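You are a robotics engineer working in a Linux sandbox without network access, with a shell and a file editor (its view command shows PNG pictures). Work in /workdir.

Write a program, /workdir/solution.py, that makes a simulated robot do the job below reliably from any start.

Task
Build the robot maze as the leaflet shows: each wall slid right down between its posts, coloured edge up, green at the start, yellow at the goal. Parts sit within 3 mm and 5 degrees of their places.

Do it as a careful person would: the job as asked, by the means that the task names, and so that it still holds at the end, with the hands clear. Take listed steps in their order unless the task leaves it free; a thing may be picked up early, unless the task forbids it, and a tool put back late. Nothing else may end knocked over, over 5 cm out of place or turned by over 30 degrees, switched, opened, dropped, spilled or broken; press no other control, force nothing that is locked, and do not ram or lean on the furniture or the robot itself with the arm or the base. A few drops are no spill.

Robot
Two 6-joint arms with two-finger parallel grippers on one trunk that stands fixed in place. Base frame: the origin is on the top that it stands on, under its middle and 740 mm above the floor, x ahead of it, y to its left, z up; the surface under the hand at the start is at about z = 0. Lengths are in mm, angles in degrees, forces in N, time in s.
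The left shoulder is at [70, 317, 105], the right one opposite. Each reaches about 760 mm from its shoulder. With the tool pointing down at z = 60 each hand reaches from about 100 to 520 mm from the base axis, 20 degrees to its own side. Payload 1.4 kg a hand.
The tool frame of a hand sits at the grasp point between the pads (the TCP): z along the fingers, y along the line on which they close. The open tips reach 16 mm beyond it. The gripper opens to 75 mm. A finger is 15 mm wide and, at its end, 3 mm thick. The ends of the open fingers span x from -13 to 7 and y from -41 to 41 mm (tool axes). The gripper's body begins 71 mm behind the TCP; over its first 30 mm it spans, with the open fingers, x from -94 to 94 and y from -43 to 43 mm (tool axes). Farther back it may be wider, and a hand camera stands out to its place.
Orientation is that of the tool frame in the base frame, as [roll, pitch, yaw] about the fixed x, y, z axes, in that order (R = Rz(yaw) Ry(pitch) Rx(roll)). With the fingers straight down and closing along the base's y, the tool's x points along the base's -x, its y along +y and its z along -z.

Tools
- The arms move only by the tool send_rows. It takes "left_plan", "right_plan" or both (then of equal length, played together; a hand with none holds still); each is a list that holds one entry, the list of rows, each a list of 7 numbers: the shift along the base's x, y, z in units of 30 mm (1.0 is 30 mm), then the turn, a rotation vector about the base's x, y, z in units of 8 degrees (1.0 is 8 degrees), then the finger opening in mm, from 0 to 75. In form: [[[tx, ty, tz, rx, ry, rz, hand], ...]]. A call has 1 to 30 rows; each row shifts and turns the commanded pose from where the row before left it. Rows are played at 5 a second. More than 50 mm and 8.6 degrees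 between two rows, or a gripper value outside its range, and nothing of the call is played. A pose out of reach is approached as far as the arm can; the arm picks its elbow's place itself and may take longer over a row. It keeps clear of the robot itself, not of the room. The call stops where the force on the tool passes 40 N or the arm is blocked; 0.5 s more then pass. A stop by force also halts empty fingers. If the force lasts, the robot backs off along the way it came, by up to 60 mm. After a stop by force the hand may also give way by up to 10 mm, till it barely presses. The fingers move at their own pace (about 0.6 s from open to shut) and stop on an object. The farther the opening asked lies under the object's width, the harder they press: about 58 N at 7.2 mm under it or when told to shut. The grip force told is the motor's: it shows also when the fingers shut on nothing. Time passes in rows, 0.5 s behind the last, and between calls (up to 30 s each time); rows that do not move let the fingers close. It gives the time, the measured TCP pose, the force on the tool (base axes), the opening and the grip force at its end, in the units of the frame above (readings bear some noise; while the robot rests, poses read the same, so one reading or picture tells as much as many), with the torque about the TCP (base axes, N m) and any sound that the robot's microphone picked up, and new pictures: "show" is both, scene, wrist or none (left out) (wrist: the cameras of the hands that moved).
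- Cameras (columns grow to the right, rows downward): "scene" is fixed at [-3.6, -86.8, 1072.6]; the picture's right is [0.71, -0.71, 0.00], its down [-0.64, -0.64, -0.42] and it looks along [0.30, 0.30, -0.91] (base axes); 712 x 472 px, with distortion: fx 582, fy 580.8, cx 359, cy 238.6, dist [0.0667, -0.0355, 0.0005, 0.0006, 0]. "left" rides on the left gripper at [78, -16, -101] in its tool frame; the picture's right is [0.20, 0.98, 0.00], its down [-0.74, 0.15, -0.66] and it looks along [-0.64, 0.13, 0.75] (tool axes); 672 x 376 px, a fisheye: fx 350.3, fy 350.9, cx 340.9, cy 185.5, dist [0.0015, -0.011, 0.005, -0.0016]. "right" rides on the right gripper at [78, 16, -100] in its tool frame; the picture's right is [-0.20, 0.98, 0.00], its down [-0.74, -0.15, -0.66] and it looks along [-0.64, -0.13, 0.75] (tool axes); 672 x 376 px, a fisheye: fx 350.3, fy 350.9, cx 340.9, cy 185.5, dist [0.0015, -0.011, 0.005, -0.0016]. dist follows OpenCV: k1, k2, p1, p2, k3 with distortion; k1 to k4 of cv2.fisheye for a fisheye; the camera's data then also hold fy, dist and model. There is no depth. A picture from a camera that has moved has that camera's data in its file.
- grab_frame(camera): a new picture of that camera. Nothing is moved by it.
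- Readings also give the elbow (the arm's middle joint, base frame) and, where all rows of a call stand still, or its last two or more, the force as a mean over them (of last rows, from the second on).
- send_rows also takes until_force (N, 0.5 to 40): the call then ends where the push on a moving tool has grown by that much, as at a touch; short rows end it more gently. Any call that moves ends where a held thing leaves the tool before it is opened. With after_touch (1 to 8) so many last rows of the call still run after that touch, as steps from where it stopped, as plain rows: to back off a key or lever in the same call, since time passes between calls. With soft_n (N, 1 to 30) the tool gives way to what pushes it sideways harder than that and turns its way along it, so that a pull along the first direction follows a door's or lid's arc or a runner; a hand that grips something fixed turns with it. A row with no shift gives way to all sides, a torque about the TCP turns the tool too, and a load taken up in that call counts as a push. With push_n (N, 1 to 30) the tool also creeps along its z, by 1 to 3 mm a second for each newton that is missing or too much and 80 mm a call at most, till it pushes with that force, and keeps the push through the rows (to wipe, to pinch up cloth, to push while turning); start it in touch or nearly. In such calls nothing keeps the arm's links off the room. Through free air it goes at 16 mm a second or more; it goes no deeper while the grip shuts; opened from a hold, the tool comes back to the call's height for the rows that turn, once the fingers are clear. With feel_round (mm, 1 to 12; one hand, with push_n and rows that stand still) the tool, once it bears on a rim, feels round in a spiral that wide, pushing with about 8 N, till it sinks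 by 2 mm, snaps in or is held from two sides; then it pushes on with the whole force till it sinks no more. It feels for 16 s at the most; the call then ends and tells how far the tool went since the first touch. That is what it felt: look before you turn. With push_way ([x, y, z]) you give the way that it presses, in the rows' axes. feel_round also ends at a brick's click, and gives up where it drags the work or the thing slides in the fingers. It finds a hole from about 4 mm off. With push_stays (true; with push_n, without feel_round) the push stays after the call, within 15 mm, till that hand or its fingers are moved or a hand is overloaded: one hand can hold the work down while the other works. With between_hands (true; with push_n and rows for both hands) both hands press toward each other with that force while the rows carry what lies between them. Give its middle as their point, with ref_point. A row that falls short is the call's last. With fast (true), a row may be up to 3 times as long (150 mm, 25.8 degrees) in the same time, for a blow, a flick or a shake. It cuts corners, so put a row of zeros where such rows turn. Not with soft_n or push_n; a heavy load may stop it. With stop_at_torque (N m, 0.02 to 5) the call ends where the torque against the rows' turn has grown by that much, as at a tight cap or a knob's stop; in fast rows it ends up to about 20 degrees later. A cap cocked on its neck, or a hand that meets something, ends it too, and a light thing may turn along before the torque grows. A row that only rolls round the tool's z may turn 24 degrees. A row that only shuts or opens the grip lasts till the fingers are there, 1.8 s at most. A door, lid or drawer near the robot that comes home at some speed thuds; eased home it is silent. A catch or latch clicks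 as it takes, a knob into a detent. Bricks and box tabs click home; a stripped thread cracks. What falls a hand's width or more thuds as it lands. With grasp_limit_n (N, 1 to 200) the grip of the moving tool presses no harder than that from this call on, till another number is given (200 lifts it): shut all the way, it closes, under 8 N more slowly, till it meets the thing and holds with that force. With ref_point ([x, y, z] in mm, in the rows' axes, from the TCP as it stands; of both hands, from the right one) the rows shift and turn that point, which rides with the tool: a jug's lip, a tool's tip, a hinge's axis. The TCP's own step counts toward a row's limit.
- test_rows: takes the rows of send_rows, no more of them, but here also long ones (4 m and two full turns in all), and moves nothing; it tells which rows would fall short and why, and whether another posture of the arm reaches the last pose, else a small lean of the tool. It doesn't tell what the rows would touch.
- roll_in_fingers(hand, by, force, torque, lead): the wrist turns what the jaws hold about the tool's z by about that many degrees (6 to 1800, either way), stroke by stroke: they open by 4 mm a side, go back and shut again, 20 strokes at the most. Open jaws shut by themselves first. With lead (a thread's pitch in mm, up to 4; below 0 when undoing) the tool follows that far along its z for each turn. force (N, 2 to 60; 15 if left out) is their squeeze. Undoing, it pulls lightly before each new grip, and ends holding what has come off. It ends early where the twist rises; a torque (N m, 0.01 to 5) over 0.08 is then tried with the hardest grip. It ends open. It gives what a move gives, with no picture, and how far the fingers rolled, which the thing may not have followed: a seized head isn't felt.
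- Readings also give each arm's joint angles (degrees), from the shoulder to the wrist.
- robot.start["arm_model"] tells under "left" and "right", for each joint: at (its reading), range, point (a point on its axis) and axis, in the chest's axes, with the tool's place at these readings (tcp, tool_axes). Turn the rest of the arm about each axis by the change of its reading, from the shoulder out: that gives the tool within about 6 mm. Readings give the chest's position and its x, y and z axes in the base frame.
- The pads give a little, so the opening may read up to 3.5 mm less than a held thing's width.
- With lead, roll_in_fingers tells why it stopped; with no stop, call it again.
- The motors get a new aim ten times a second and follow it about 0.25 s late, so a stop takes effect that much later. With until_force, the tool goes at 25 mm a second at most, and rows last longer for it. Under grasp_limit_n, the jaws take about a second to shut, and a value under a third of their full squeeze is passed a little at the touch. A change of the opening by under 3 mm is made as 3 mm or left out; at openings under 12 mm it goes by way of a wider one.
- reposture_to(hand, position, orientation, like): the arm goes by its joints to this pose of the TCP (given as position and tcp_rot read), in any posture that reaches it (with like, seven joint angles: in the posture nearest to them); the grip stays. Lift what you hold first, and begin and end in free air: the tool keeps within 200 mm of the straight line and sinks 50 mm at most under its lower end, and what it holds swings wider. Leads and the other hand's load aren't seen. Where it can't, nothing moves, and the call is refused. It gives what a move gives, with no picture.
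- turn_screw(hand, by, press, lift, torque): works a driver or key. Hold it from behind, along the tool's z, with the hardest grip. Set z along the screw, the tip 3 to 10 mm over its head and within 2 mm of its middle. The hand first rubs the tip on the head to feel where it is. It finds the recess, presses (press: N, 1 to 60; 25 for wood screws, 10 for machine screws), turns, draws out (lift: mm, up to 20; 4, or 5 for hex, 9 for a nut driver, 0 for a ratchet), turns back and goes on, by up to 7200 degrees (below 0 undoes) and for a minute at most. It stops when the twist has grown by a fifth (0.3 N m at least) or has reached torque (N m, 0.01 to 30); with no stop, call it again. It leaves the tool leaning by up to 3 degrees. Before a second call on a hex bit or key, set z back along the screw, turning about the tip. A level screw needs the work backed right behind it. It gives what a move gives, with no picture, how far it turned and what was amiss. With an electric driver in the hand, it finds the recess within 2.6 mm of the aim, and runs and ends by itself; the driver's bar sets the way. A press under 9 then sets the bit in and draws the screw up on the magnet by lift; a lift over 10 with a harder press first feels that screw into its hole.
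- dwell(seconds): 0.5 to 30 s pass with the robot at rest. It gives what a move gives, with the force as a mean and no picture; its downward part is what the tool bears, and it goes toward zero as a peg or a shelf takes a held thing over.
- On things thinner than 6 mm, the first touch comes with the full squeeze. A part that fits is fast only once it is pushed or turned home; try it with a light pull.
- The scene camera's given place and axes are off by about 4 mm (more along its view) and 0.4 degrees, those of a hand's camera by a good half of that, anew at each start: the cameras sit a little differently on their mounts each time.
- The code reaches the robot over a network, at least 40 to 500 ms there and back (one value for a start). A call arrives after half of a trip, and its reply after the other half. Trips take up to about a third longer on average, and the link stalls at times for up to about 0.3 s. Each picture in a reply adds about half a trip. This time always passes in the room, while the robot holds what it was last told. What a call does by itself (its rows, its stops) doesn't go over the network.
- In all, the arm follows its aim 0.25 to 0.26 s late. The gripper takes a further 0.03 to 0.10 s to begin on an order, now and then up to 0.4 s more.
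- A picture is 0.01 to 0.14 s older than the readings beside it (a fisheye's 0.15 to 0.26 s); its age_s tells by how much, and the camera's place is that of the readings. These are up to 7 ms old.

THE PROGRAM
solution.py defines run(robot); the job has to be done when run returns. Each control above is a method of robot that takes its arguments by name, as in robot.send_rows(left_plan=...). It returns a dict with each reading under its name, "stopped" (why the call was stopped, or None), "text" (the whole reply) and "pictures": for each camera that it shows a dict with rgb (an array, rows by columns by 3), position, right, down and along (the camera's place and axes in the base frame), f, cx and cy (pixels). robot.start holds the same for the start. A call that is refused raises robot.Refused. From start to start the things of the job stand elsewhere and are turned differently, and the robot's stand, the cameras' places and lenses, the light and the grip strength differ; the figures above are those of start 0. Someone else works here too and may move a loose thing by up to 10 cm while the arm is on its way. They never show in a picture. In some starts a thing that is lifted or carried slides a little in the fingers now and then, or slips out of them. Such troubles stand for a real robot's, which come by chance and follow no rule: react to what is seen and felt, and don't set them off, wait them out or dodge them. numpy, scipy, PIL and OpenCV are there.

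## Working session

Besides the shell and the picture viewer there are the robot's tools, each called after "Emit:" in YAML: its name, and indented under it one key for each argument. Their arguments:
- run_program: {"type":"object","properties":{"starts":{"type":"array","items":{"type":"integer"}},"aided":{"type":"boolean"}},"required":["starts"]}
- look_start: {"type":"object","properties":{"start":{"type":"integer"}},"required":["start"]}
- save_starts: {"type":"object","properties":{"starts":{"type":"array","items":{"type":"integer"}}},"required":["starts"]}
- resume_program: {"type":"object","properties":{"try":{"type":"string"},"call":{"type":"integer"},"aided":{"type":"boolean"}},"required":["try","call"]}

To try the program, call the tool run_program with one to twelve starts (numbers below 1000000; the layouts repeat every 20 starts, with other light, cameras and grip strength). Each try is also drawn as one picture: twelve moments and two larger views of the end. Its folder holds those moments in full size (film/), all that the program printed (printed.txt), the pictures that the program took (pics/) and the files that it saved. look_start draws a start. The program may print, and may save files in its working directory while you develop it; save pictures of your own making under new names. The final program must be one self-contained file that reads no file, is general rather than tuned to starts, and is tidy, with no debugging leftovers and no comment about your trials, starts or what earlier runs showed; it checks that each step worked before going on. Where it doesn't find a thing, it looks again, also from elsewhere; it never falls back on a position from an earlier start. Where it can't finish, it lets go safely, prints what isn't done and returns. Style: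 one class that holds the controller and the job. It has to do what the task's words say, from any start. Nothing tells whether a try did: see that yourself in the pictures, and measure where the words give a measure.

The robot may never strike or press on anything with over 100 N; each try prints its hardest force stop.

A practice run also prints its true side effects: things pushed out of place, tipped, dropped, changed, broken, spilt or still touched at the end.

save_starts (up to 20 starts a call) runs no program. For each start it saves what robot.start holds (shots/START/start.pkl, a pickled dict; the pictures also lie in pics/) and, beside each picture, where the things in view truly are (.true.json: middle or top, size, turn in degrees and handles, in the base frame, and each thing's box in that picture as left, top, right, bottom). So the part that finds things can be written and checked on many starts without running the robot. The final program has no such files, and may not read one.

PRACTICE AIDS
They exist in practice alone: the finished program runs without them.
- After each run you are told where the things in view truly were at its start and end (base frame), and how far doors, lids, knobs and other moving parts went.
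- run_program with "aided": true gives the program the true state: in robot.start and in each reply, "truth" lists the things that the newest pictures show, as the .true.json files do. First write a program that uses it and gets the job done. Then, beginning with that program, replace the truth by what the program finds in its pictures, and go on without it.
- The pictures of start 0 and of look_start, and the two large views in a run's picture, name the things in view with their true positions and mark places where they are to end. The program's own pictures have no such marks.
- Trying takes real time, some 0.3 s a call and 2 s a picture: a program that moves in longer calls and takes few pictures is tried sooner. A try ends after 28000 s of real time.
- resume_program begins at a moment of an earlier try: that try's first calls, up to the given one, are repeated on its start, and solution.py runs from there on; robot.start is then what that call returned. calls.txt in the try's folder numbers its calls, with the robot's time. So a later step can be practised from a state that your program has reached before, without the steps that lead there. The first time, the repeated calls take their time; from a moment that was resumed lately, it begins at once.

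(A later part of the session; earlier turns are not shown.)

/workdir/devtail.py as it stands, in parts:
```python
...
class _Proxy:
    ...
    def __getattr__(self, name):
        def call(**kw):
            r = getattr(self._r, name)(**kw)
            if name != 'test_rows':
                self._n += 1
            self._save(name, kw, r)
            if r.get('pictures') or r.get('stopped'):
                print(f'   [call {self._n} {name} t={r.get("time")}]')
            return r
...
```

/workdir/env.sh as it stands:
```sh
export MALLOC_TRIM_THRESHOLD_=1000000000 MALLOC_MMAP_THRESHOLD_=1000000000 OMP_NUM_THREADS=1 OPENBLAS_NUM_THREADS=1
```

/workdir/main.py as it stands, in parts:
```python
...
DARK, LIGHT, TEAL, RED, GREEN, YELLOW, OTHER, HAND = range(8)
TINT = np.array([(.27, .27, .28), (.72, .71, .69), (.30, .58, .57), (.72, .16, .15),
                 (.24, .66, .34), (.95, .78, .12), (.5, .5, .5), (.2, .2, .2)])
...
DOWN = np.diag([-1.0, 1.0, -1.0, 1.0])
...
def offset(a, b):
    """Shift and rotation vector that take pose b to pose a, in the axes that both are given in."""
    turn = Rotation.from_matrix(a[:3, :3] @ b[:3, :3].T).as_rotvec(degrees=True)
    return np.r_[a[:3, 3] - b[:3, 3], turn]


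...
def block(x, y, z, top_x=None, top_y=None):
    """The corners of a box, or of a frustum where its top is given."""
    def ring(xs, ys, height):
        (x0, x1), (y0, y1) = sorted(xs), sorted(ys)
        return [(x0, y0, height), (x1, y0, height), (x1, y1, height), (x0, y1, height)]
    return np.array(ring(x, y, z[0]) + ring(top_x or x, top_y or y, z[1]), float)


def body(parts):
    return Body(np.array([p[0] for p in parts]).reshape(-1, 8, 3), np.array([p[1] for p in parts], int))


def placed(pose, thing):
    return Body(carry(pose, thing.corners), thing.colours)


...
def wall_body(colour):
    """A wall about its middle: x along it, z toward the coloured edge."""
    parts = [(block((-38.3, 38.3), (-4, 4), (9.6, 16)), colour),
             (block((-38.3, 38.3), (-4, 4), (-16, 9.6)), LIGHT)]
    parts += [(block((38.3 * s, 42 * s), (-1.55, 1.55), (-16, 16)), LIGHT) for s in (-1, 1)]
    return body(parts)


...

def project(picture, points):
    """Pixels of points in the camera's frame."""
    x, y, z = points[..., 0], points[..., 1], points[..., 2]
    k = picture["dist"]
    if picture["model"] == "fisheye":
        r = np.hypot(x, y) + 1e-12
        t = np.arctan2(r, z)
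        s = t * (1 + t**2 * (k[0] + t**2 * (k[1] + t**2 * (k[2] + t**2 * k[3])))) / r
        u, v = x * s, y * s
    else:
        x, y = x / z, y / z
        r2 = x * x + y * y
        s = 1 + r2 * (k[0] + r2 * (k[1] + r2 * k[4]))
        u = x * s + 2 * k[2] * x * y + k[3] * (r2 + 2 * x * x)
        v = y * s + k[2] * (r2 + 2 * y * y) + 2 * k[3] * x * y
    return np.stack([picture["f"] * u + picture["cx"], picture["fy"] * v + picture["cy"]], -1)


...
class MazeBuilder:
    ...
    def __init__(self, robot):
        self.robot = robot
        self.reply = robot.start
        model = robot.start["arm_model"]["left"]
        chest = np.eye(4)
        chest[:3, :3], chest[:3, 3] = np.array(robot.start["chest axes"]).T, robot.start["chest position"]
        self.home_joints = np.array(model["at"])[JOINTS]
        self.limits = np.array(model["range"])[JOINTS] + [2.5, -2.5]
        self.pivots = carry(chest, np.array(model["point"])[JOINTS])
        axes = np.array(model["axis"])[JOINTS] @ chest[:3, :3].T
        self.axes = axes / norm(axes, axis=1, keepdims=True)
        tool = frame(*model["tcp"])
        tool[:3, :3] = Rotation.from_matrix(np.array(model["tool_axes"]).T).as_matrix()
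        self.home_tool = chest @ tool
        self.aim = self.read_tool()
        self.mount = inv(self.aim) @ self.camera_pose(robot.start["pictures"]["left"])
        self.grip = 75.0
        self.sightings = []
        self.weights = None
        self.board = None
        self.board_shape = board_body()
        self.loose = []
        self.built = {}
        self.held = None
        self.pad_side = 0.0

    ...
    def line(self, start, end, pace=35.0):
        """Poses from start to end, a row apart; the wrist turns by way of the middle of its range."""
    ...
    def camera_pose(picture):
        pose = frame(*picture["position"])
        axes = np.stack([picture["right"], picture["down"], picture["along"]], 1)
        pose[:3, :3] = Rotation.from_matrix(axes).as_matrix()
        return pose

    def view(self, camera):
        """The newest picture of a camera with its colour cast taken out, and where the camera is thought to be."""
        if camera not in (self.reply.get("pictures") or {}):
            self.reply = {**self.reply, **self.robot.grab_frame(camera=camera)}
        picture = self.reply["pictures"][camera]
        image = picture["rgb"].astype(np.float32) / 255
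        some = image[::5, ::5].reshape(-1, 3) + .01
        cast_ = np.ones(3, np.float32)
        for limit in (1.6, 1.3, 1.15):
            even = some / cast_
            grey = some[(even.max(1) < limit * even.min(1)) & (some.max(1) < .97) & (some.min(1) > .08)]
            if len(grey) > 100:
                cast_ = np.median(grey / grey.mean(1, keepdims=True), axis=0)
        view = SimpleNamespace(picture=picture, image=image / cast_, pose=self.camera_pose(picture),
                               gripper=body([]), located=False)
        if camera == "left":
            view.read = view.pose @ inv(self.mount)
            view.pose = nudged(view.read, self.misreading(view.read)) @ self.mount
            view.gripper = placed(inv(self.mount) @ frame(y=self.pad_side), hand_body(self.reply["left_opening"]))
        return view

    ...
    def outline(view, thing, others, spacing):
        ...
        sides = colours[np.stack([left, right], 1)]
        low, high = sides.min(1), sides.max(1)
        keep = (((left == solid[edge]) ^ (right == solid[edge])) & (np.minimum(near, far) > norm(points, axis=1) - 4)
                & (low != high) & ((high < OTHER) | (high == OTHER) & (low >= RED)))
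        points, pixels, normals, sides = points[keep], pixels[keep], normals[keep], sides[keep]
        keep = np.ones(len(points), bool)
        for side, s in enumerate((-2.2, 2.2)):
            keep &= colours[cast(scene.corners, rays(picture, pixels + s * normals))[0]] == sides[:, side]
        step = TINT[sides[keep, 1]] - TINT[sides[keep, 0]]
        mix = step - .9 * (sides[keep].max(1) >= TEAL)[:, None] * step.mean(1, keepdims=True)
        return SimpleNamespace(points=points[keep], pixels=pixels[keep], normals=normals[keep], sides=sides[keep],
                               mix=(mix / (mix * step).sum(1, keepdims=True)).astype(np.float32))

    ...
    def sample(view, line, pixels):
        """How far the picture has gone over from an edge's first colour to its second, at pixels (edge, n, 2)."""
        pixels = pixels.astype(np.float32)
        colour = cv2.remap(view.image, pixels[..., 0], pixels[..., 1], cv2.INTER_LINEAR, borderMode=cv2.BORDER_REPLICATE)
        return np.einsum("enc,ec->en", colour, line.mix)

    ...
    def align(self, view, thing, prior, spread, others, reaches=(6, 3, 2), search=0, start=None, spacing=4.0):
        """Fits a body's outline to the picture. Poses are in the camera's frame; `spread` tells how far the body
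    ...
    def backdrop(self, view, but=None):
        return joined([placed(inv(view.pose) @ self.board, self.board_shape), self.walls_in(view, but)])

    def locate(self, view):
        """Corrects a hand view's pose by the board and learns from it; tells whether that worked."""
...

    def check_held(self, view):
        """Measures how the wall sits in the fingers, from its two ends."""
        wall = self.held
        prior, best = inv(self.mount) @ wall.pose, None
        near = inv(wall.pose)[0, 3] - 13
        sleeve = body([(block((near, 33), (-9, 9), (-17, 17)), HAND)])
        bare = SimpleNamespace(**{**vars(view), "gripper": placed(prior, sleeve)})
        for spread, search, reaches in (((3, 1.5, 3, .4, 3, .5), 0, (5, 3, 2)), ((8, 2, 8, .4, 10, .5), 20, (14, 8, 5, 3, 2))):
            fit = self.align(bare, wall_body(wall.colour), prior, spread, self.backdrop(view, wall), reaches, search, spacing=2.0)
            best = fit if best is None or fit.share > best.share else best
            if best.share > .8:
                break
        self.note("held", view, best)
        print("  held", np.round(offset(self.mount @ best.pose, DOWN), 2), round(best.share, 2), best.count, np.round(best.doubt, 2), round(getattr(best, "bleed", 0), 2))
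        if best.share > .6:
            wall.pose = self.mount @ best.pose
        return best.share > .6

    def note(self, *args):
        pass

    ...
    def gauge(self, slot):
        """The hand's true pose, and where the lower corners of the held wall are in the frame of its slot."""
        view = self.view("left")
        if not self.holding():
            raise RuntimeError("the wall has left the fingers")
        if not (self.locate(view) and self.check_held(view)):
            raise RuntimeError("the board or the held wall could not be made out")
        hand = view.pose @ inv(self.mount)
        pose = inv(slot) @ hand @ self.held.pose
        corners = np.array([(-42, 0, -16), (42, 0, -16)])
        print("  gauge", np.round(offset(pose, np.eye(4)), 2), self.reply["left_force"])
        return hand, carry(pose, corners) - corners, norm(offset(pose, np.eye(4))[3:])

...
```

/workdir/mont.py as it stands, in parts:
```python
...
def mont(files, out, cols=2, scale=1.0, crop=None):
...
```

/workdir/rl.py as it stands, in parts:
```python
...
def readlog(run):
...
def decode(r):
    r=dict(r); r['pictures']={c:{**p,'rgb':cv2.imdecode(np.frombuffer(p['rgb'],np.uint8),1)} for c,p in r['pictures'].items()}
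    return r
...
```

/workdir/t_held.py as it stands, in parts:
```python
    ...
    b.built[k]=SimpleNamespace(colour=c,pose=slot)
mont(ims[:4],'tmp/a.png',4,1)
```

```bash
cd /workdir; for s in 0 2 3 4; do echo == $s; grep -n -B12 -A3 "TROUBLE" runs/006_start$s/printed.txt | cut -c1-220 | head -120; done
```

```text
== 0
== 2
156-   [call 74 send_rows t=197.6]
157-  held [ 0.01  0.6  13.85 -0.13 -0.7   0.23] 0.89 131 [0.4  0.13 0.66 0.18 0.42 0.23] -0.29
158-  gauge [-1.77  0.03 37.21  0.17  0.22  0.11] [-0.5, 0.3, 2.0]
159-   [call 75 send_rows t=200.5]
160-  held [-0.25  0.68 14.18 -0.19 -0.91  0.26] 0.9 141 [0.27 0.13 0.57 0.17 0.31 0.22] -0.22
161-  gauge [ 1.34 -0.16 35.9   0.08 -0.29 -0.17] [0.5, 0.6, 1.7]
162-   [call 76 send_rows t=203.5]
163-  held [-0.29  0.71 14.24 -0.28 -0.92  0.26] 0.9 139 [0.28 0.13 0.57 0.17 0.31 0.22] -0.19
164-  gauge [ 0.04 -0.11 36.82 -0.13  0.39  0.22] [-1.5, 0.6, 0.6]
165-   [call 77 send_rows t=205.8]
166-  held [-0.44  0.79 14.47 -0.47 -1.    0.29] 0.91 135 [0.28 0.14 0.59 0.19 0.32 0.23] -0.14
167-  gauge [ 0.39  0.12 31.36  0.35 -0.38  0.18] [6.5, 2.4, 9.9]
168:TROUBLE the wall did not enter its grooves
169-   [call 78 grab_frame t=None]
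170-   [call 79 grab_frame t=None]
171-   [call 81 send_rows t=210.7]
172-  held [-0.28  0.63 14.15 -0.15 -0.99  0.33] 0.92 145 [0.26 0.12 0.57 0.17 0.3  0.19] -0.24
173-  gauge [-1.17 -0.84 49.26 -0.05 -0.24 -0.14] [-2.4, -0.2, 0.6]
174-   [call 82 send_rows t=213.4]
175-  held [-0.28  0.63 14.19 -0.09 -0.95  0.32] 0.91 140 [0.28 0.13 0.58 0.17 0.31 0.21] -0.23
176-  gauge [ 0.1   0.77 37.48 -0.1   0.22  0.08] [-1.2, 0.3, 0.7]
177-   [call 83 send_rows t=216.4]
178-  held [-0.32  0.7  14.27 -0.21 -0.95  0.27] 0.9 140 [0.28 0.13 0.58 0.17 0.31 0.22] -0.19
179-  gauge [ 0.61 -0.28 37.65  0.18 -0.17  0.05] [-0.4, 0.5, 1.8]
180-   [call 84 send_rows t=218.5]
181-  held [ 1.75 -0.12 11.33  1.22  0.31  0.05] 0.72 115 [0.48 0.19 0.77 0.28 0.44 0.23] -0.93
182-  gauge [-1.34 -1.43 34.52 -1.15  0.95  0.31] [5.4, 1.4, 9.5]
183:TROUBLE the wall did not enter its grooves
184-   [call 85 grab_frame t=None]
185-   [call 86 grab_frame t=None]
186-   [call 88 send_rows t=223.5]
187-  held [-0.46  0.72 14.48  0.17 -1.07  0.24] 0.93 145 [0.26 0.14 0.61 0.17 0.3  0.24] -0.16
188-  gauge [ 1.85  1.   46.2   0.92 -1.38 -0.42] [-0.6, 0.4, 1.6]
189-   [call 89 send_rows t=226.5]
190-  held [-0.25  0.64 14.18 -0.03 -0.93  0.28] 0.9 141 [0.28 0.13 0.57 0.17 0.31 0.21] -0.23
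191-  gauge [ 0.24 -0.22 38.91  0.35  0.15 -0.01] [-1.1, 1.1, 1.3]
192-   [call 90 send_rows t=228.8]
193-  held [-0.53  0.81 14.6  -0.5  -1.04  0.32] 0.92 132 [0.3  0.14 0.6  0.2  0.32 0.23] -0.09
194-  gauge [ 0.08 -0.37 31.24  0.97 -0.42 -0.03] [3.6, 1.5, 10.3]
195:TROUBLE the wall did not enter its grooves
196-   [call 91 grab_frame t=None]
197-   [call 92 grab_frame t=None]
198-wall 4 t 231.6
== 3
41-   [call 14 send_rows t=50.5]
42-  held [-1.11 -0.52 18.71  0.09 -5.72  0.24] 0.83 110 [0.59 0.26 2.15 0.25 1.39 0.34] -0.32
43-  gauge [ 0.03  0.07 20.96 -0.09 -0.23 -0.3 ] [-1.2, 0.6, 1.2]
44-   [call 16 send_rows t=53.9]
45-  held [-1.1  -0.53 18.82  0.21 -5.84  0.27] 0.74 95 [1.11 0.29 2.29 0.28 2.41 0.37] -0.36
46-  gauge [-0.41  0.07  4.08 -0.18 -0.09 -0.38] [2.9, -1.9, 8.6]
47-   [call 17 send_rows t=55.6]
48-  held [-0.77 -0.64 18.82  0.4  -6.01  0.25] 0.79 92 [1.11 0.29 2.29 0.28 2.42 0.38] -0.44
49-  gauge [-1.35  0.03  3.43 -0.17 -0.19 -0.32] [-1.0, 0.5, 9.6]
50-   [call 18 send_rows t=57.3]
51-  held [-0.82 -0.54 19.77  0.51 -5.52  0.15] 0.83 95 [1.05 0.27 1.95 0.28 1.84 0.36] -0.36
52-  gauge [-1.48  0.13  2.35 -0.09  0.4  -0.19] [1.9, -1.4, 13.8]
53:TROUBLE the wall did not go right down
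54-   [call 19 grab_frame t=None]
55-   [call 20 grab_frame t=None]
56-   [call 22 send_rows t=63.8]
--
68-   [call 26 send_rows t=75.3]
69-  held [-2.22 -0.34 20.8   0.6  -7.46  0.35] 0.82 113 [0.65 0.28 2.18 0.26 1.64 0.34] -0.08
70-  gauge [ 0.67  0.17 20.89 -0.   -0.66  0.04] [0.3, 0.8, 2.3]
71-   [call 28 send_rows t=78.8]
72-  held [ -3.61  -0.39  18.79   0.69 -12.59   0.65] 0.78 100 [0.88 0.42 3.47 0.33 2.55 0.39] -0.09
73-  gauge [ 2.03  0.05  3.68 -0.15 -5.64 -0.33] [3.2, -2.1, 7.4]
74-   [call 29 send_rows t=80.6]
75-  held [ -3.97  -0.42  18.86   0.67 -14.26   0.84] 0.86 113 [0.54 0.3  2.31 0.28 1.56 0.35] -0.04
76-  gauge [ 1.9   0.04  2.97  0.07 -7.12 -0.6 ] [4.0, -4.2, 11.3]
77-   [call 30 send_rows t=82.2]
78-  held [ -4.15  -0.52  18.64   0.71 -15.14   1.02] 0.86 115 [0.5  0.31 2.32 0.28 1.53 0.34] -0.06
79-  gauge [ 2.   -0.12  3.16  0.49 -7.9  -0.9 ] [3.6, -3.1, 12.9]
80:TROUBLE the wall did not go right down
81-   [call 31 grab_frame t=None]
82-   [call 32 grab_frame t=None]
83-   [call 34 send_rows t=88.6]
84-  held [ -3.63  -0.54  19.4    0.59 -13.41   0.93] 0.84 125 [0.57 0.28 2.19 0.26 1.74 0.33] -0.15
85-  gauge [-0.22 -0.82 50.3   0.12  1.76  0.16] [-0.3, 0.5, 1.6]
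86-   [call 35 send_rows t=91.6]
87-  held [ -3.73  -0.51  19.57   0.6  -13.36   0.92] 0.83 124 [0.57 0.28 2.18 0.26 1.7  0.32] -0.09
88-  gauge [-0.46 -0.31 36.25  0.05 -0.16  0.13] [0.3, 0.7, 2.0]
89-   [call 36 send_rows t=94.1]
90-  held [ -3.83  -0.48  18.97   0.7  -13.52   0.87] 0.8 101 [0.62 0.29 2.48 0.3  1.77 0.33] 0.03
91-  gauge [ 0.53 -1.36 29.5   0.52  0.95 -0.54] [1.8, -3.0, 7.5]
92:TROUBLE the wall did not enter its grooves
93-   [call 37 grab_frame t=None]
94-   [call 38 grab_frame t=None]
95-   [call 40 send_rows t=99.9]
--
104-   [call 43 send_rows t=108.2]
105-  held [-2.96 -0.42 20.27  0.57 -9.99  0.62] 0.81 118 [0.76 0.36 3.12 0.31 2.2  0.34] -0.09
106-  gauge [ 1.54  0.01 21.11 -0.15  1.13 -0.21] [1.5, -0.6, 1.6]
107-   [call 45 send_rows t=111.7]
108-  held [ -3.41  -0.39  20.15   0.62 -12.49   0.74] 0.85 116 [0.49 0.29 2.27 0.26 1.4  0.33] -0.09
109-  gauge [ 1.25  0.05  6.03  0.42 -1.43 -0.32] [-0.2, -0.2, 6.7]
110-   [call 46 send_rows t=113.3]
111-  held [ -3.98  -0.35  20.06   0.64 -14.8    0.81] 0.87 118 [0.57 0.3  2.3  0.27 1.72 0.33] -0.03
112-  gauge [ 1.47  0.12  2.97  0.38 -3.6  -0.4 ] [0.4, -1.1, 9.7]
113-   [call 47 send_rows t=114.9]
114-  held [ -3.59  -0.42  20.31   0.67 -15.05   0.77] 0.83 115 [0.79 0.3  2.33 0.27 2.34 0.35] -0.11
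115-  gauge [ 0.27  0.11  1.72  0.52 -3.57 -0.42] [0.9, -1.3, 12.3]
116:TROUBLE the wall did not go right down
117-   [call 48 grab_frame t=None]
118-   [call 49 grab_frame t=None]
119-wall 1 t 118.6
== 4
```

```bash
cd /workdir && source env.sh && sed -n 1,45p runs/006_start3/printed.txt | cut -c1-200 | tail -32; sed -n 118,156p runs/006_start2/printed.txt | cut -c1-200; cat > v.py <<'E'
import sys; from rl import *; from mont import mont
run=sys.argv[1]; L=readlog(run)
crop=eval(sys.argv[3]) if len(sys.argv)>3 else None
sc=float(sys.argv[4]) if len(sys.argv)>4 else 1
cols=int(sys.argv[5]) if len(sys.argv)>5 else 2
L=[l for l in L if l[0]!='test_rows']
ims=[]
for t in sys.argv[2].split(','):
    i=int(t); r=L[i][2]
    for c in r['pictures']:
        im=bgr(r,c)
        if crop: im=im[crop[1]:crop[3],crop[0]:crop[2]].copy()
        im=cv2.resize(im,None,fx=sc,fy=sc,interpolation=cv2.INTER_CUBIC)
        cv2.putText(im,t,(3,14),0,.5,(0,255,255),1); ims.append(im)
mont(ims,'tmp/a.png',cols,1)
E
python v.py runs/006_start2 76,77,84,90 "(280,0,440,270)" 3 4; cp tmp/a.png tmp/b.png; python v.py runs/006_start3 9,11,14,16,18,30 "(280,0,440,290)" 2 6
```

```text
located True [-3.91 -3.19  3.39 -0.68  0.99  2.95]
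   [call 3 send_rows t=14.4]
located True [-3.51  3.59  3.17  0.74  1.05  2.93]
wall 0 t 14.4
   [call 4 send_rows t=21.2]
  pick yellow [229.7 508.1  22.1   0.    0.   89.8] room 42.339643339317234
   [call 5 send_rows t=24.4]
  refit [229.6 505.7  26.9   0.3  -0.1  89.8] 0.94 156 [0.52 0.15 0.88 0.4  0.39 0.14]
  error [ 0.22 -2.68  2.94 -0.06  0.09  0.29]
   [call 6 send_rows t=27.5]
  refit [229.9 505.7  27.1   0.4  -0.1  89.8] 0.94 151 [0.53 0.15 0.89 0.4  0.39 0.14]
  error [ 0.02 -0.96  0.63 -0.05  0.1  -0.17]
  down [ 1.18 -0.22  0.7  -0.23  0.12  0.17]
   [call 8 send_rows t=31.4]
  grip 7.4 50.3
  expect [-0.67  0.11 14.44  0.15 -0.2   0.17]
   [call 9 send_rows t=33.4]
  held [-1.28  0.07 15.87 -0.06 -0.9   0.02] 0.87 85 [1.05 0.26 1.43 0.4  0.89 0.28] -0.49
   [call 11 send_rows t=42.2]
  held [-0.97 -0.39 17.66 -0.   -3.54  0.18] 0.83 116 [0.6  0.28 2.47 0.25 0.65 0.32] -0.26
  gauge [ 1.66  1.15 48.69  0.81 -2.76 -0.17] [0.6, 1.1, 2.6]
   [call 12 send_rows t=45.1]
  held [-0.63 -0.51 18.32 -0.01 -5.01  0.05] 0.86 125 [0.44 0.24 1.97 0.23 0.57 0.26] -0.33
  gauge [-0.68 -0.43 37.21 -0.13 -1.39  0.26] [0.9, 1.3, 1.0]
   [call 13 send_rows t=48.2]
  held [-0.69 -0.49 18.64 -0.01 -4.86  0.07] 0.83 122 [0.45 0.24 2.   0.23 0.59 0.29] -0.33
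  gauge [ 0.1  -0.2  36.1   0.22  0.13 -0.13] [-1.3, 2.1, 1.9]
   [call 14 send_rows t=50.5]
  held [-1.11 -0.52 18.71  0.09 -5.72  0.24] 0.83 110 [0.59 0.26 2.15 0.25 1.39 0.34] -0.32
  gauge [ 0.03  0.07 20.96 -0.09 -0.23 -0.3 ] [-1.2, 0.6, 1.2]
   [call 16 send_rows t=53.9]
  held [-1.1  -0.53 18.82  0.21 -5.84  0.27] 0.74 95 [1.11 0.29 2.29 0.28 2.41 0.37] -0.36
  refit [331.2 504.4  25.4   0.2  -0.   89.9] 0.97 154 [0.51 0.15 0.86 0.4  0.38 0.13]
  error [-0.67 -0.08 -1.4   0.02  0.66 -0.04]
  down [ 0.24 -0.47  0.02 -0.16  0.26  0.25]
   [call 56 send_rows t=151.9]
  grip 7.4 56.6
  expect [-0.35  0.54 13.8   0.05 -0.01  0.23]
   [call 57 send_rows t=153.9]
  held [-0.73  0.86 15.14 -0.05 -0.87  0.08] 0.91 95 [0.92 0.28 1.26 0.39 0.8  0.33] -0.3
   [call 58 send_rows t=159.5]
  held [-0.94  0.75 15.49 -0.14 -0.96  0.31] 0.93 139 [0.26 0.14 0.59 0.17 0.29 0.23] -0.17
  gauge [ 0.24 -0.49 49.39  0.94 -0.57 -0.12] [-0.6, 1.2, 1.4]
   [call 59 send_rows t=162.3]
  held [-0.92  0.71 15.46 -0.17 -0.88  0.38] 0.93 139 [0.26 0.13 0.58 0.17 0.3  0.22] -0.16
  gauge [ 0.15  0.16 37.61  0.01 -0.09  0.1 ] [-0.1, 1.6, 1.0]
   [call 60 send_rows t=164.4]
  held [-0.66  0.67 15.13 -0.16 -0.73  0.3 ] 0.92 110 [0.48 0.14 0.73 0.23 0.5  0.24] -0.3
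  gauge [ 0.13 -0.29 20.52  0.11 -0.05  0.17] [-0.2, 1.5, 1.5]
   [call 62 send_rows t=167.7]
  held [-0.88  0.76 15.32 -0.07 -0.92  0.27] 0.9 95 [1.03 0.23 1.38 0.27 0.9  0.33] -0.18
  gauge [ 0.38 -0.12  0.02  0.07 -0.06  0.21] [2.1, 1.4, 6.1]
   [call 65 send_rows t=172.3]
   [call 66 send_rows t=177.7]
  pick red [238.9 504.4  27.2   0.1  -0.   89.9] room 100.0
   [call 67 send_rows t=180.3]
  refit [238.9 503.9  27.5   0.2  -0.1  89.9] 0.98 158 [0.5  0.15 0.83 0.4  0.38 0.13]
  error [ 0.07  0.42  2.44  0.06 -0.05 -0.1 ]
  down [ 0.97  0.54  2.05  0.03 -0.04  0.1 ]
   [call 70 send_rows t=184.7]
  grip 7.4 55.9
  expect [ 0.49  0.34 12.6  -0.09 -0.03  0.08]
   [call 71 send_rows t=186.4]
  held [-0.49  0.77 14.46 -0.03 -1.16  0.21] 0.91 95 [0.88 0.25 1.22 0.39 0.78 0.29] -0.27
   [call 72 send_rows t=192.0]
  held [-0.44  0.69 14.39 -0.14 -1.11  0.32] 0.92 145 [0.26 0.13 0.6  0.17 0.29 0.21] -0.2
  gauge [ 0.95  0.53 51.71  0.5  -0.49 -0.14] [-1.7, 0.5, 0.4]
   [call 73 send_rows t=194.7]
  held [-0.27  0.68 14.21 -0.23 -0.92  0.28] 0.9 141 [0.27 0.13 0.57 0.17 0.31 0.22] -0.21
  gauge [ 1.1  -0.09 38.15 -0.22  0.26  0.08] [-0.5, 1.6, 1.5]
   [call 74 send_rows t=197.6]
```

View /workdir/tmp/b.png

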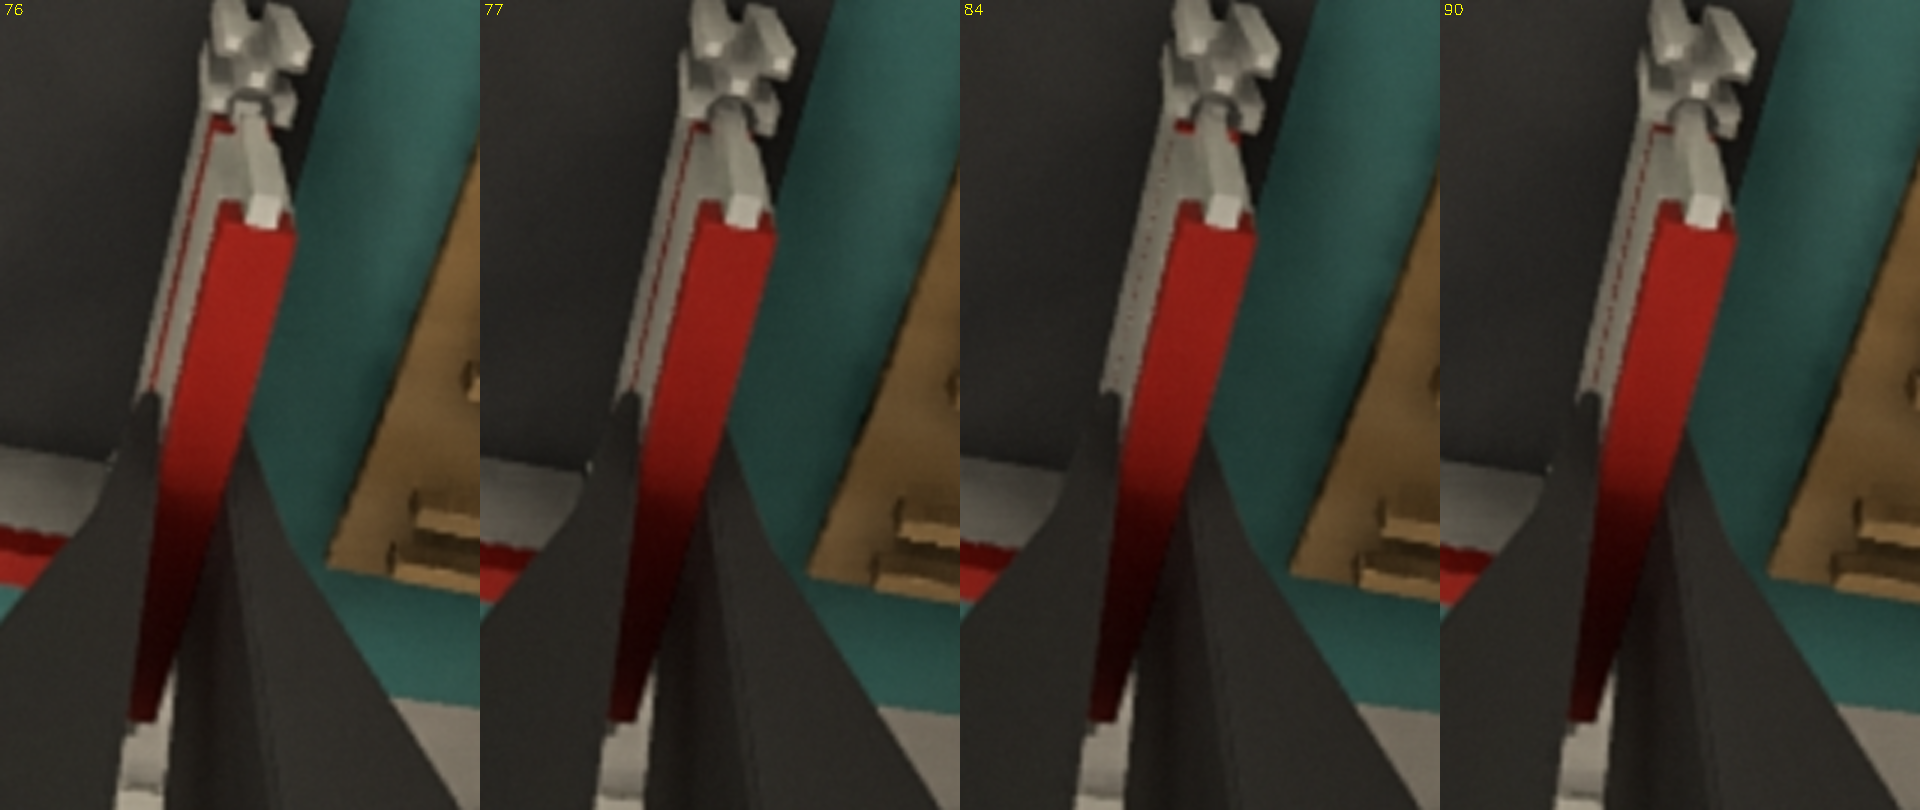

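View /workdir/tmp/a.png

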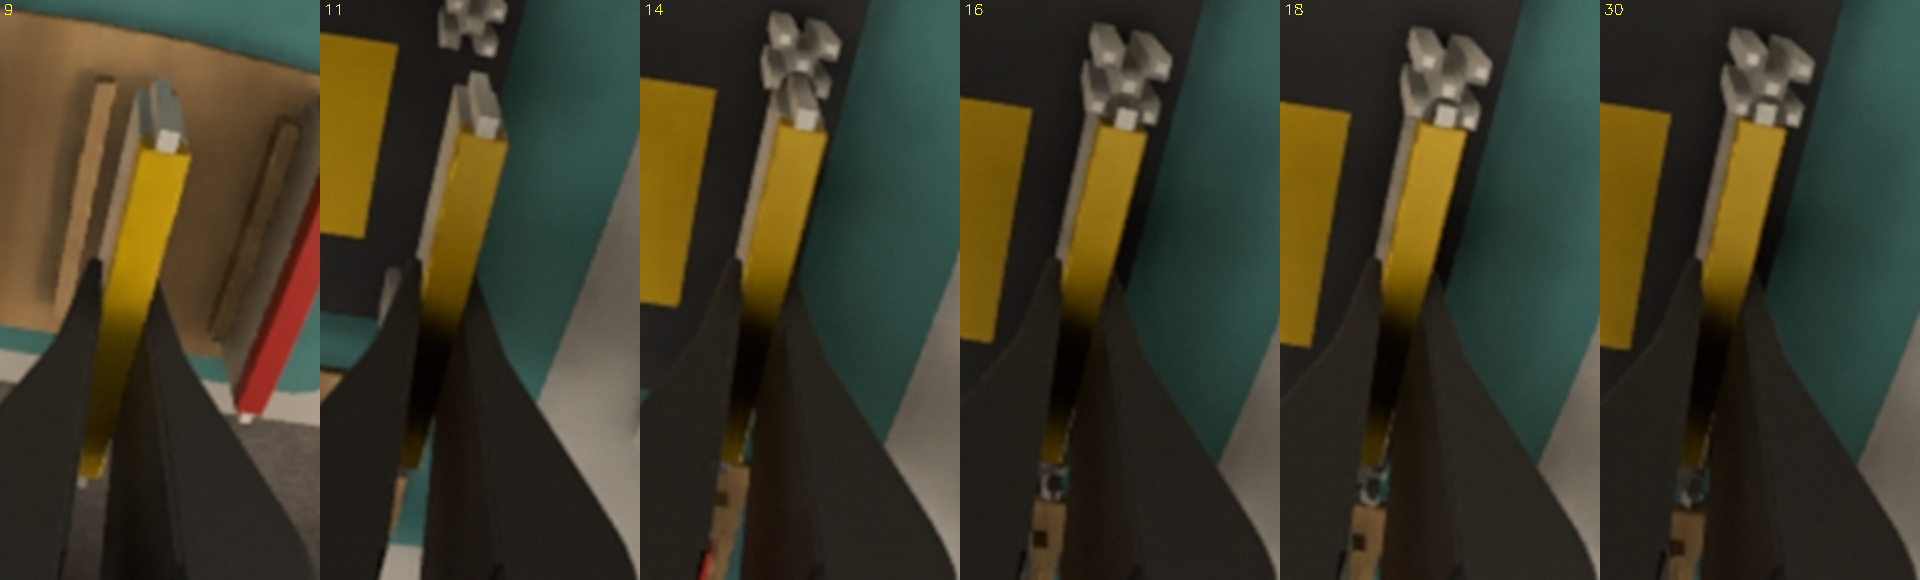

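```bash
cd /workdir && source env.sh && cat > replay.py <<'E'
import sys; from rl import *; from mont import mont
import main as M; from main import *
np.set_printoptions(suppress=True,linewidth=200,precision=2)
class End(BaseException): pass
class Replay:
    class Refused(Exception): pass
    def __init__(s,run,stop=10**9):
        s.L=[l for l in readlog(run) if l[0]!='test_rows']; s.i=0; s.start=decode(s.L[0][2]); s.stop=stop
    def __getattr__(s,name):
        def call(**kw):
            s.i+=1
            if s.i>=len(s.L) or s.i>s.stop or s.L[s.i][0]!=name: raise End()
            return decode(s.L[s.i][2])
        return call
def draw(v,fit,crop=None,s=2):
    im=(np.clip(v.image,0,1)**.8*255).astype(np.uint8)[...,::-1].copy()
    crop=crop or (0,0,im.shape[1],im.shape[0])
    im=cv2.resize(im[crop[1]:crop[3],crop[0]:crop[2]],None,fx=s,fy=s,interpolation=cv2.INTER_CUBIC)
    if fit.line is not None:
      for p,g in zip(fit.line.pixels,fit.good):
        q=((p-crop[:2]+.5)*s-.5)
        cv2.circle(im,tuple(np.round(q).astype(int)),1,(255,255,0) if g else (255,0,255),-1)
    return im
if __name__=='__main__':
    want=[int(t) for t in sys.argv[2].split(',')]; kind=sys.argv[3]
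    crop=eval(sys.argv[4]) if len(sys.argv)>4 else None; sc=float(sys.argv[5]) if len(sys.argv)>5 else 2
    r=Replay(sys.argv[1],max(want)); b=MazeBuilder(r); ims=[]
    def note(k,v,f):
        if r.i in want and k==kind:
            ims.append(draw(v,f,crop,sc)); print('NOTE',r.i,k,f.share,f.count,file=sys.stderr)
    b.note=note
    try: b.run()
    except End: pass
    mont(ims,'tmp/a.png',int(sys.argv[6]) if len(sys.argv)>6 else 1,1)
E
python replay.py runs/006_start2 65 locate >/dev/null
```

```text
NOTE 65 locate 0.6323529411764706 129
```

View /workdir/tmp/a.png

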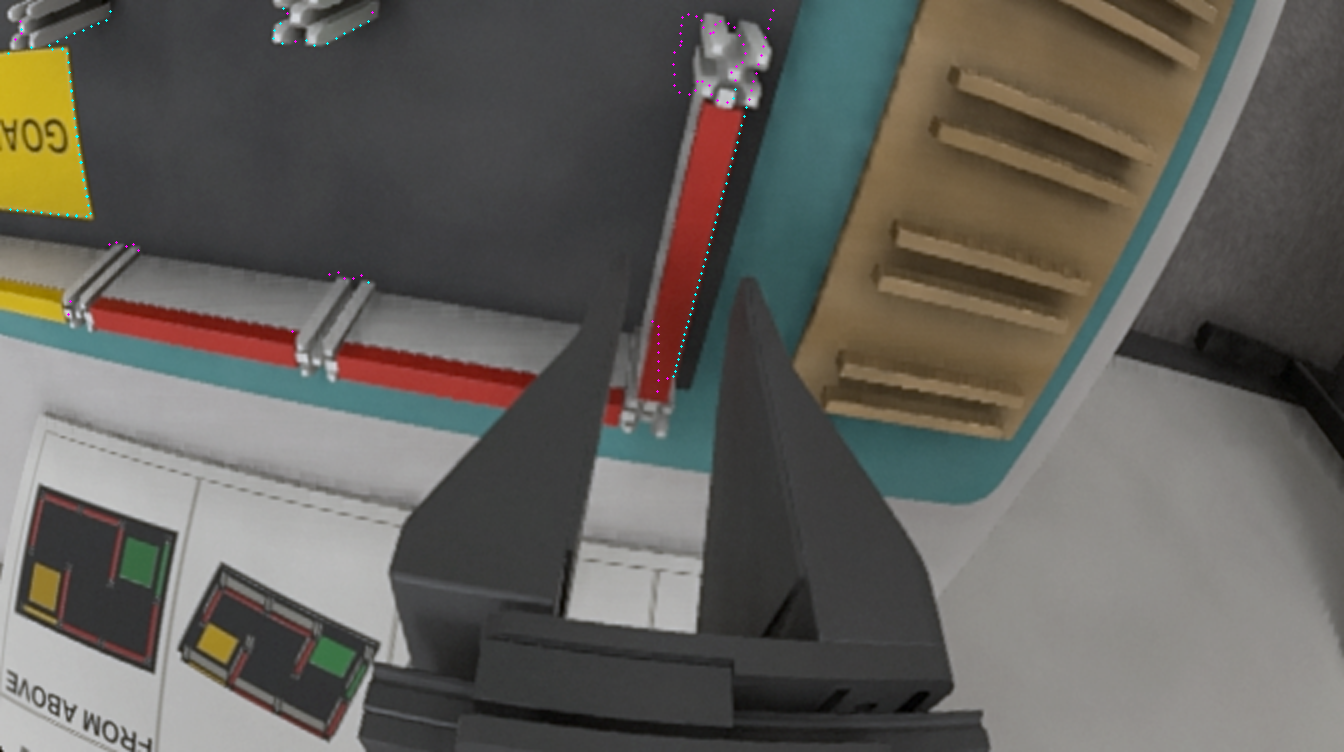

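```bash
cd /workdir && source env.sh && python - <<'E'
s=open('main.py').read()
def rep(a,b):
    global s
    assert s.count(a)==1,(s.count(a),a)
    s=s.replace(a,b)
rep('''def project(picture, points):''','''def hue_and_light(colours):
    """Colours as their shares of red, green and blue, which shade leaves alone, and their brightness."""
    total = colours.sum(-1, keepdims=True)
    return np.concatenate([(colours + .03) / (total + .09), total / 3], -1)


def project(picture, points):''')
rep('''image=image / cast_, pose=self.camera_pose(picture),
                               gripper''','''image=image / cast_, layers=hue_and_light(image / cast_), pose=self.camera_pose(picture),
                               gripper''')
rep('''        step = TINT[sides[keep, 1]] - TINT[sides[keep, 0]]
        mix = step - .9 * (sides[keep].max(1) >= TEAL)[:, None] * step.mean(1, keepdims=True)
''','''        step = np.diff(hue_and_light(TINT)[sides[keep]], axis=1)[:, 0]
        mix = step * np.where(sides[keep].max(1, keepdims=True) >= TEAL, [1, 1, 1, 0], [0, 0, 0, 1])
''')
rep("cv2.remap(view.image, pixels","cv2.remap(view.layers, pixels")
a=s.index("    def check_held(self"); b=s.index("    def note(self")
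s=s[:a]+'''    def check_held(self, view):
        """Measures by its two ends how the wall sits in the fingers; gives that pose, or None."""
        wall = self.held
        prior, best = inv(self.mount) @ wall.pose, None
        sleeve = body([(block((inv(wall.pose)[0, 3] - 13, 33), (-9, 9), (-17, 17)), HAND)])
        bare = SimpleNamespace(**{**vars(view), "gripper": placed(prior, sleeve)})
        for spread, search, reaches in (((2, 1, 3, .4, 1.5, .5), 0, (5, 3, 2)), ((8, 1.5, 8, .4, 8, .5), 20, (14, 8, 5, 3, 2))):
            fit = self.align(bare, wall_body(wall.colour), prior, spread, self.backdrop(view, wall), reaches, search, spacing=2.0)
            best = fit if best is None or fit.share > best.share + .03 else best
            if best.share > .85:
                break
        self.note("held", view, best)
        print("  held", np.round(offset(self.mount @ best.pose, DOWN), 2), round(best.share, 2), best.count, np.round(best.doubt, 2), round(getattr(best, "bleed", 0), 2))
        if best.share < .6:
            return None
        if best.doubt[2] < 1 or norm(best.pose[:3, 3] - prior[:3, 3]) > 2.5:
            wall.pose = self.mount @ best.pose
        return self.mount @ best.pose

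'''+s[b:]
rep('''        if not (self.locate(view) and self.check_held(view)):
            raise RuntimeError("the board or the held wall could not be made out")
        hand = view.pose @ inv(self.mount)
        pose = inv(slot) @ hand @ self.held.pose
''','''        held = self.check_held(view) if self.locate(view) else None
        if held is None:
            raise RuntimeError("the board or the held wall could not be made out")
        hand = view.pose @ inv(self.mount)
        pose = inv(slot) @ hand @ held
''')
open('main.py','w').write(s)
E
python replay.py runs/006_start3 9,11,14,16 held "(280,0,440,290)" 3 4 | tail -42 | cut -c1-150;  python replay.py runs/006_start0 150 none 2>/dev/null| grep -A40 "wall 9"| cut -c1-150
```

```text
board [278.4 277.5  12.   -0.    0.   -0.1]
  wall red [370.  502.1  23.   -0.    0.   90.2]
  wall red [324.2 502.2  23.   -0.   -0.   90. ]
  wall red [278.5 502.5  23.   -0.   -0.   90.2]
  wall red [369.5  51.8  23.    0.    0.   90. ]
  wall red [323.8  51.8  23.   -0.    0.   90.2]
  wall red [232.2  52.2  23.    0.    0.   89.7]
  wall red [186.6  52.7  23.    0.    0.   89.9]
  wall green [278.1  52.2  23.    0.    0.   90.1]
  wall yellow [233.5 504.3  23.    0.    0.   90. ]
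located True [-3.51 -2.06  3.8   0.4   1.04  3.1 ]
located True [-3.81 -3.57  4.05 -0.34  0.83  2.99]
located True [-3.08  3.64  4.03  0.9   1.21  2.88]
wall 0 t 14.4
  pick yellow [230.4 506.7  23.8   0.   -0.   89.9] room 42.996801110675534
  refit [230.  506.2  27.    0.1  -0.1  90.1] 0.93 150 [0.51 0.14 0.84 0.39 0.38 0.12]
  error [ 0.31 -1.51  1.84 -0.49  0.15  0.51]
  down [ 0.27 -0.06 26.77  0.5  -0.13 -0.01]
TROUBLE the fingers did not get down beside the wallTraceback (most recent call last):
  File "/workdir/replay.py", line 34, in <module>
    mont(ims,'tmp/a.png',int(sys.argv[6]) if len(sys.argv)>6 else 1,1)
    ~~~~^^^^^^^^^^^^^^^^^^^^^^^^^^^^^^^^^^^^^^^^^^^^^^^^^^^^^^^^^^^^^^
  File "/workdir/mont.py", line 10, in mont
    H=max(i.shape[0] for i in ims); W=max(i.shape[1] for i in ims)
ValueError: max() iterable argument is empty
```

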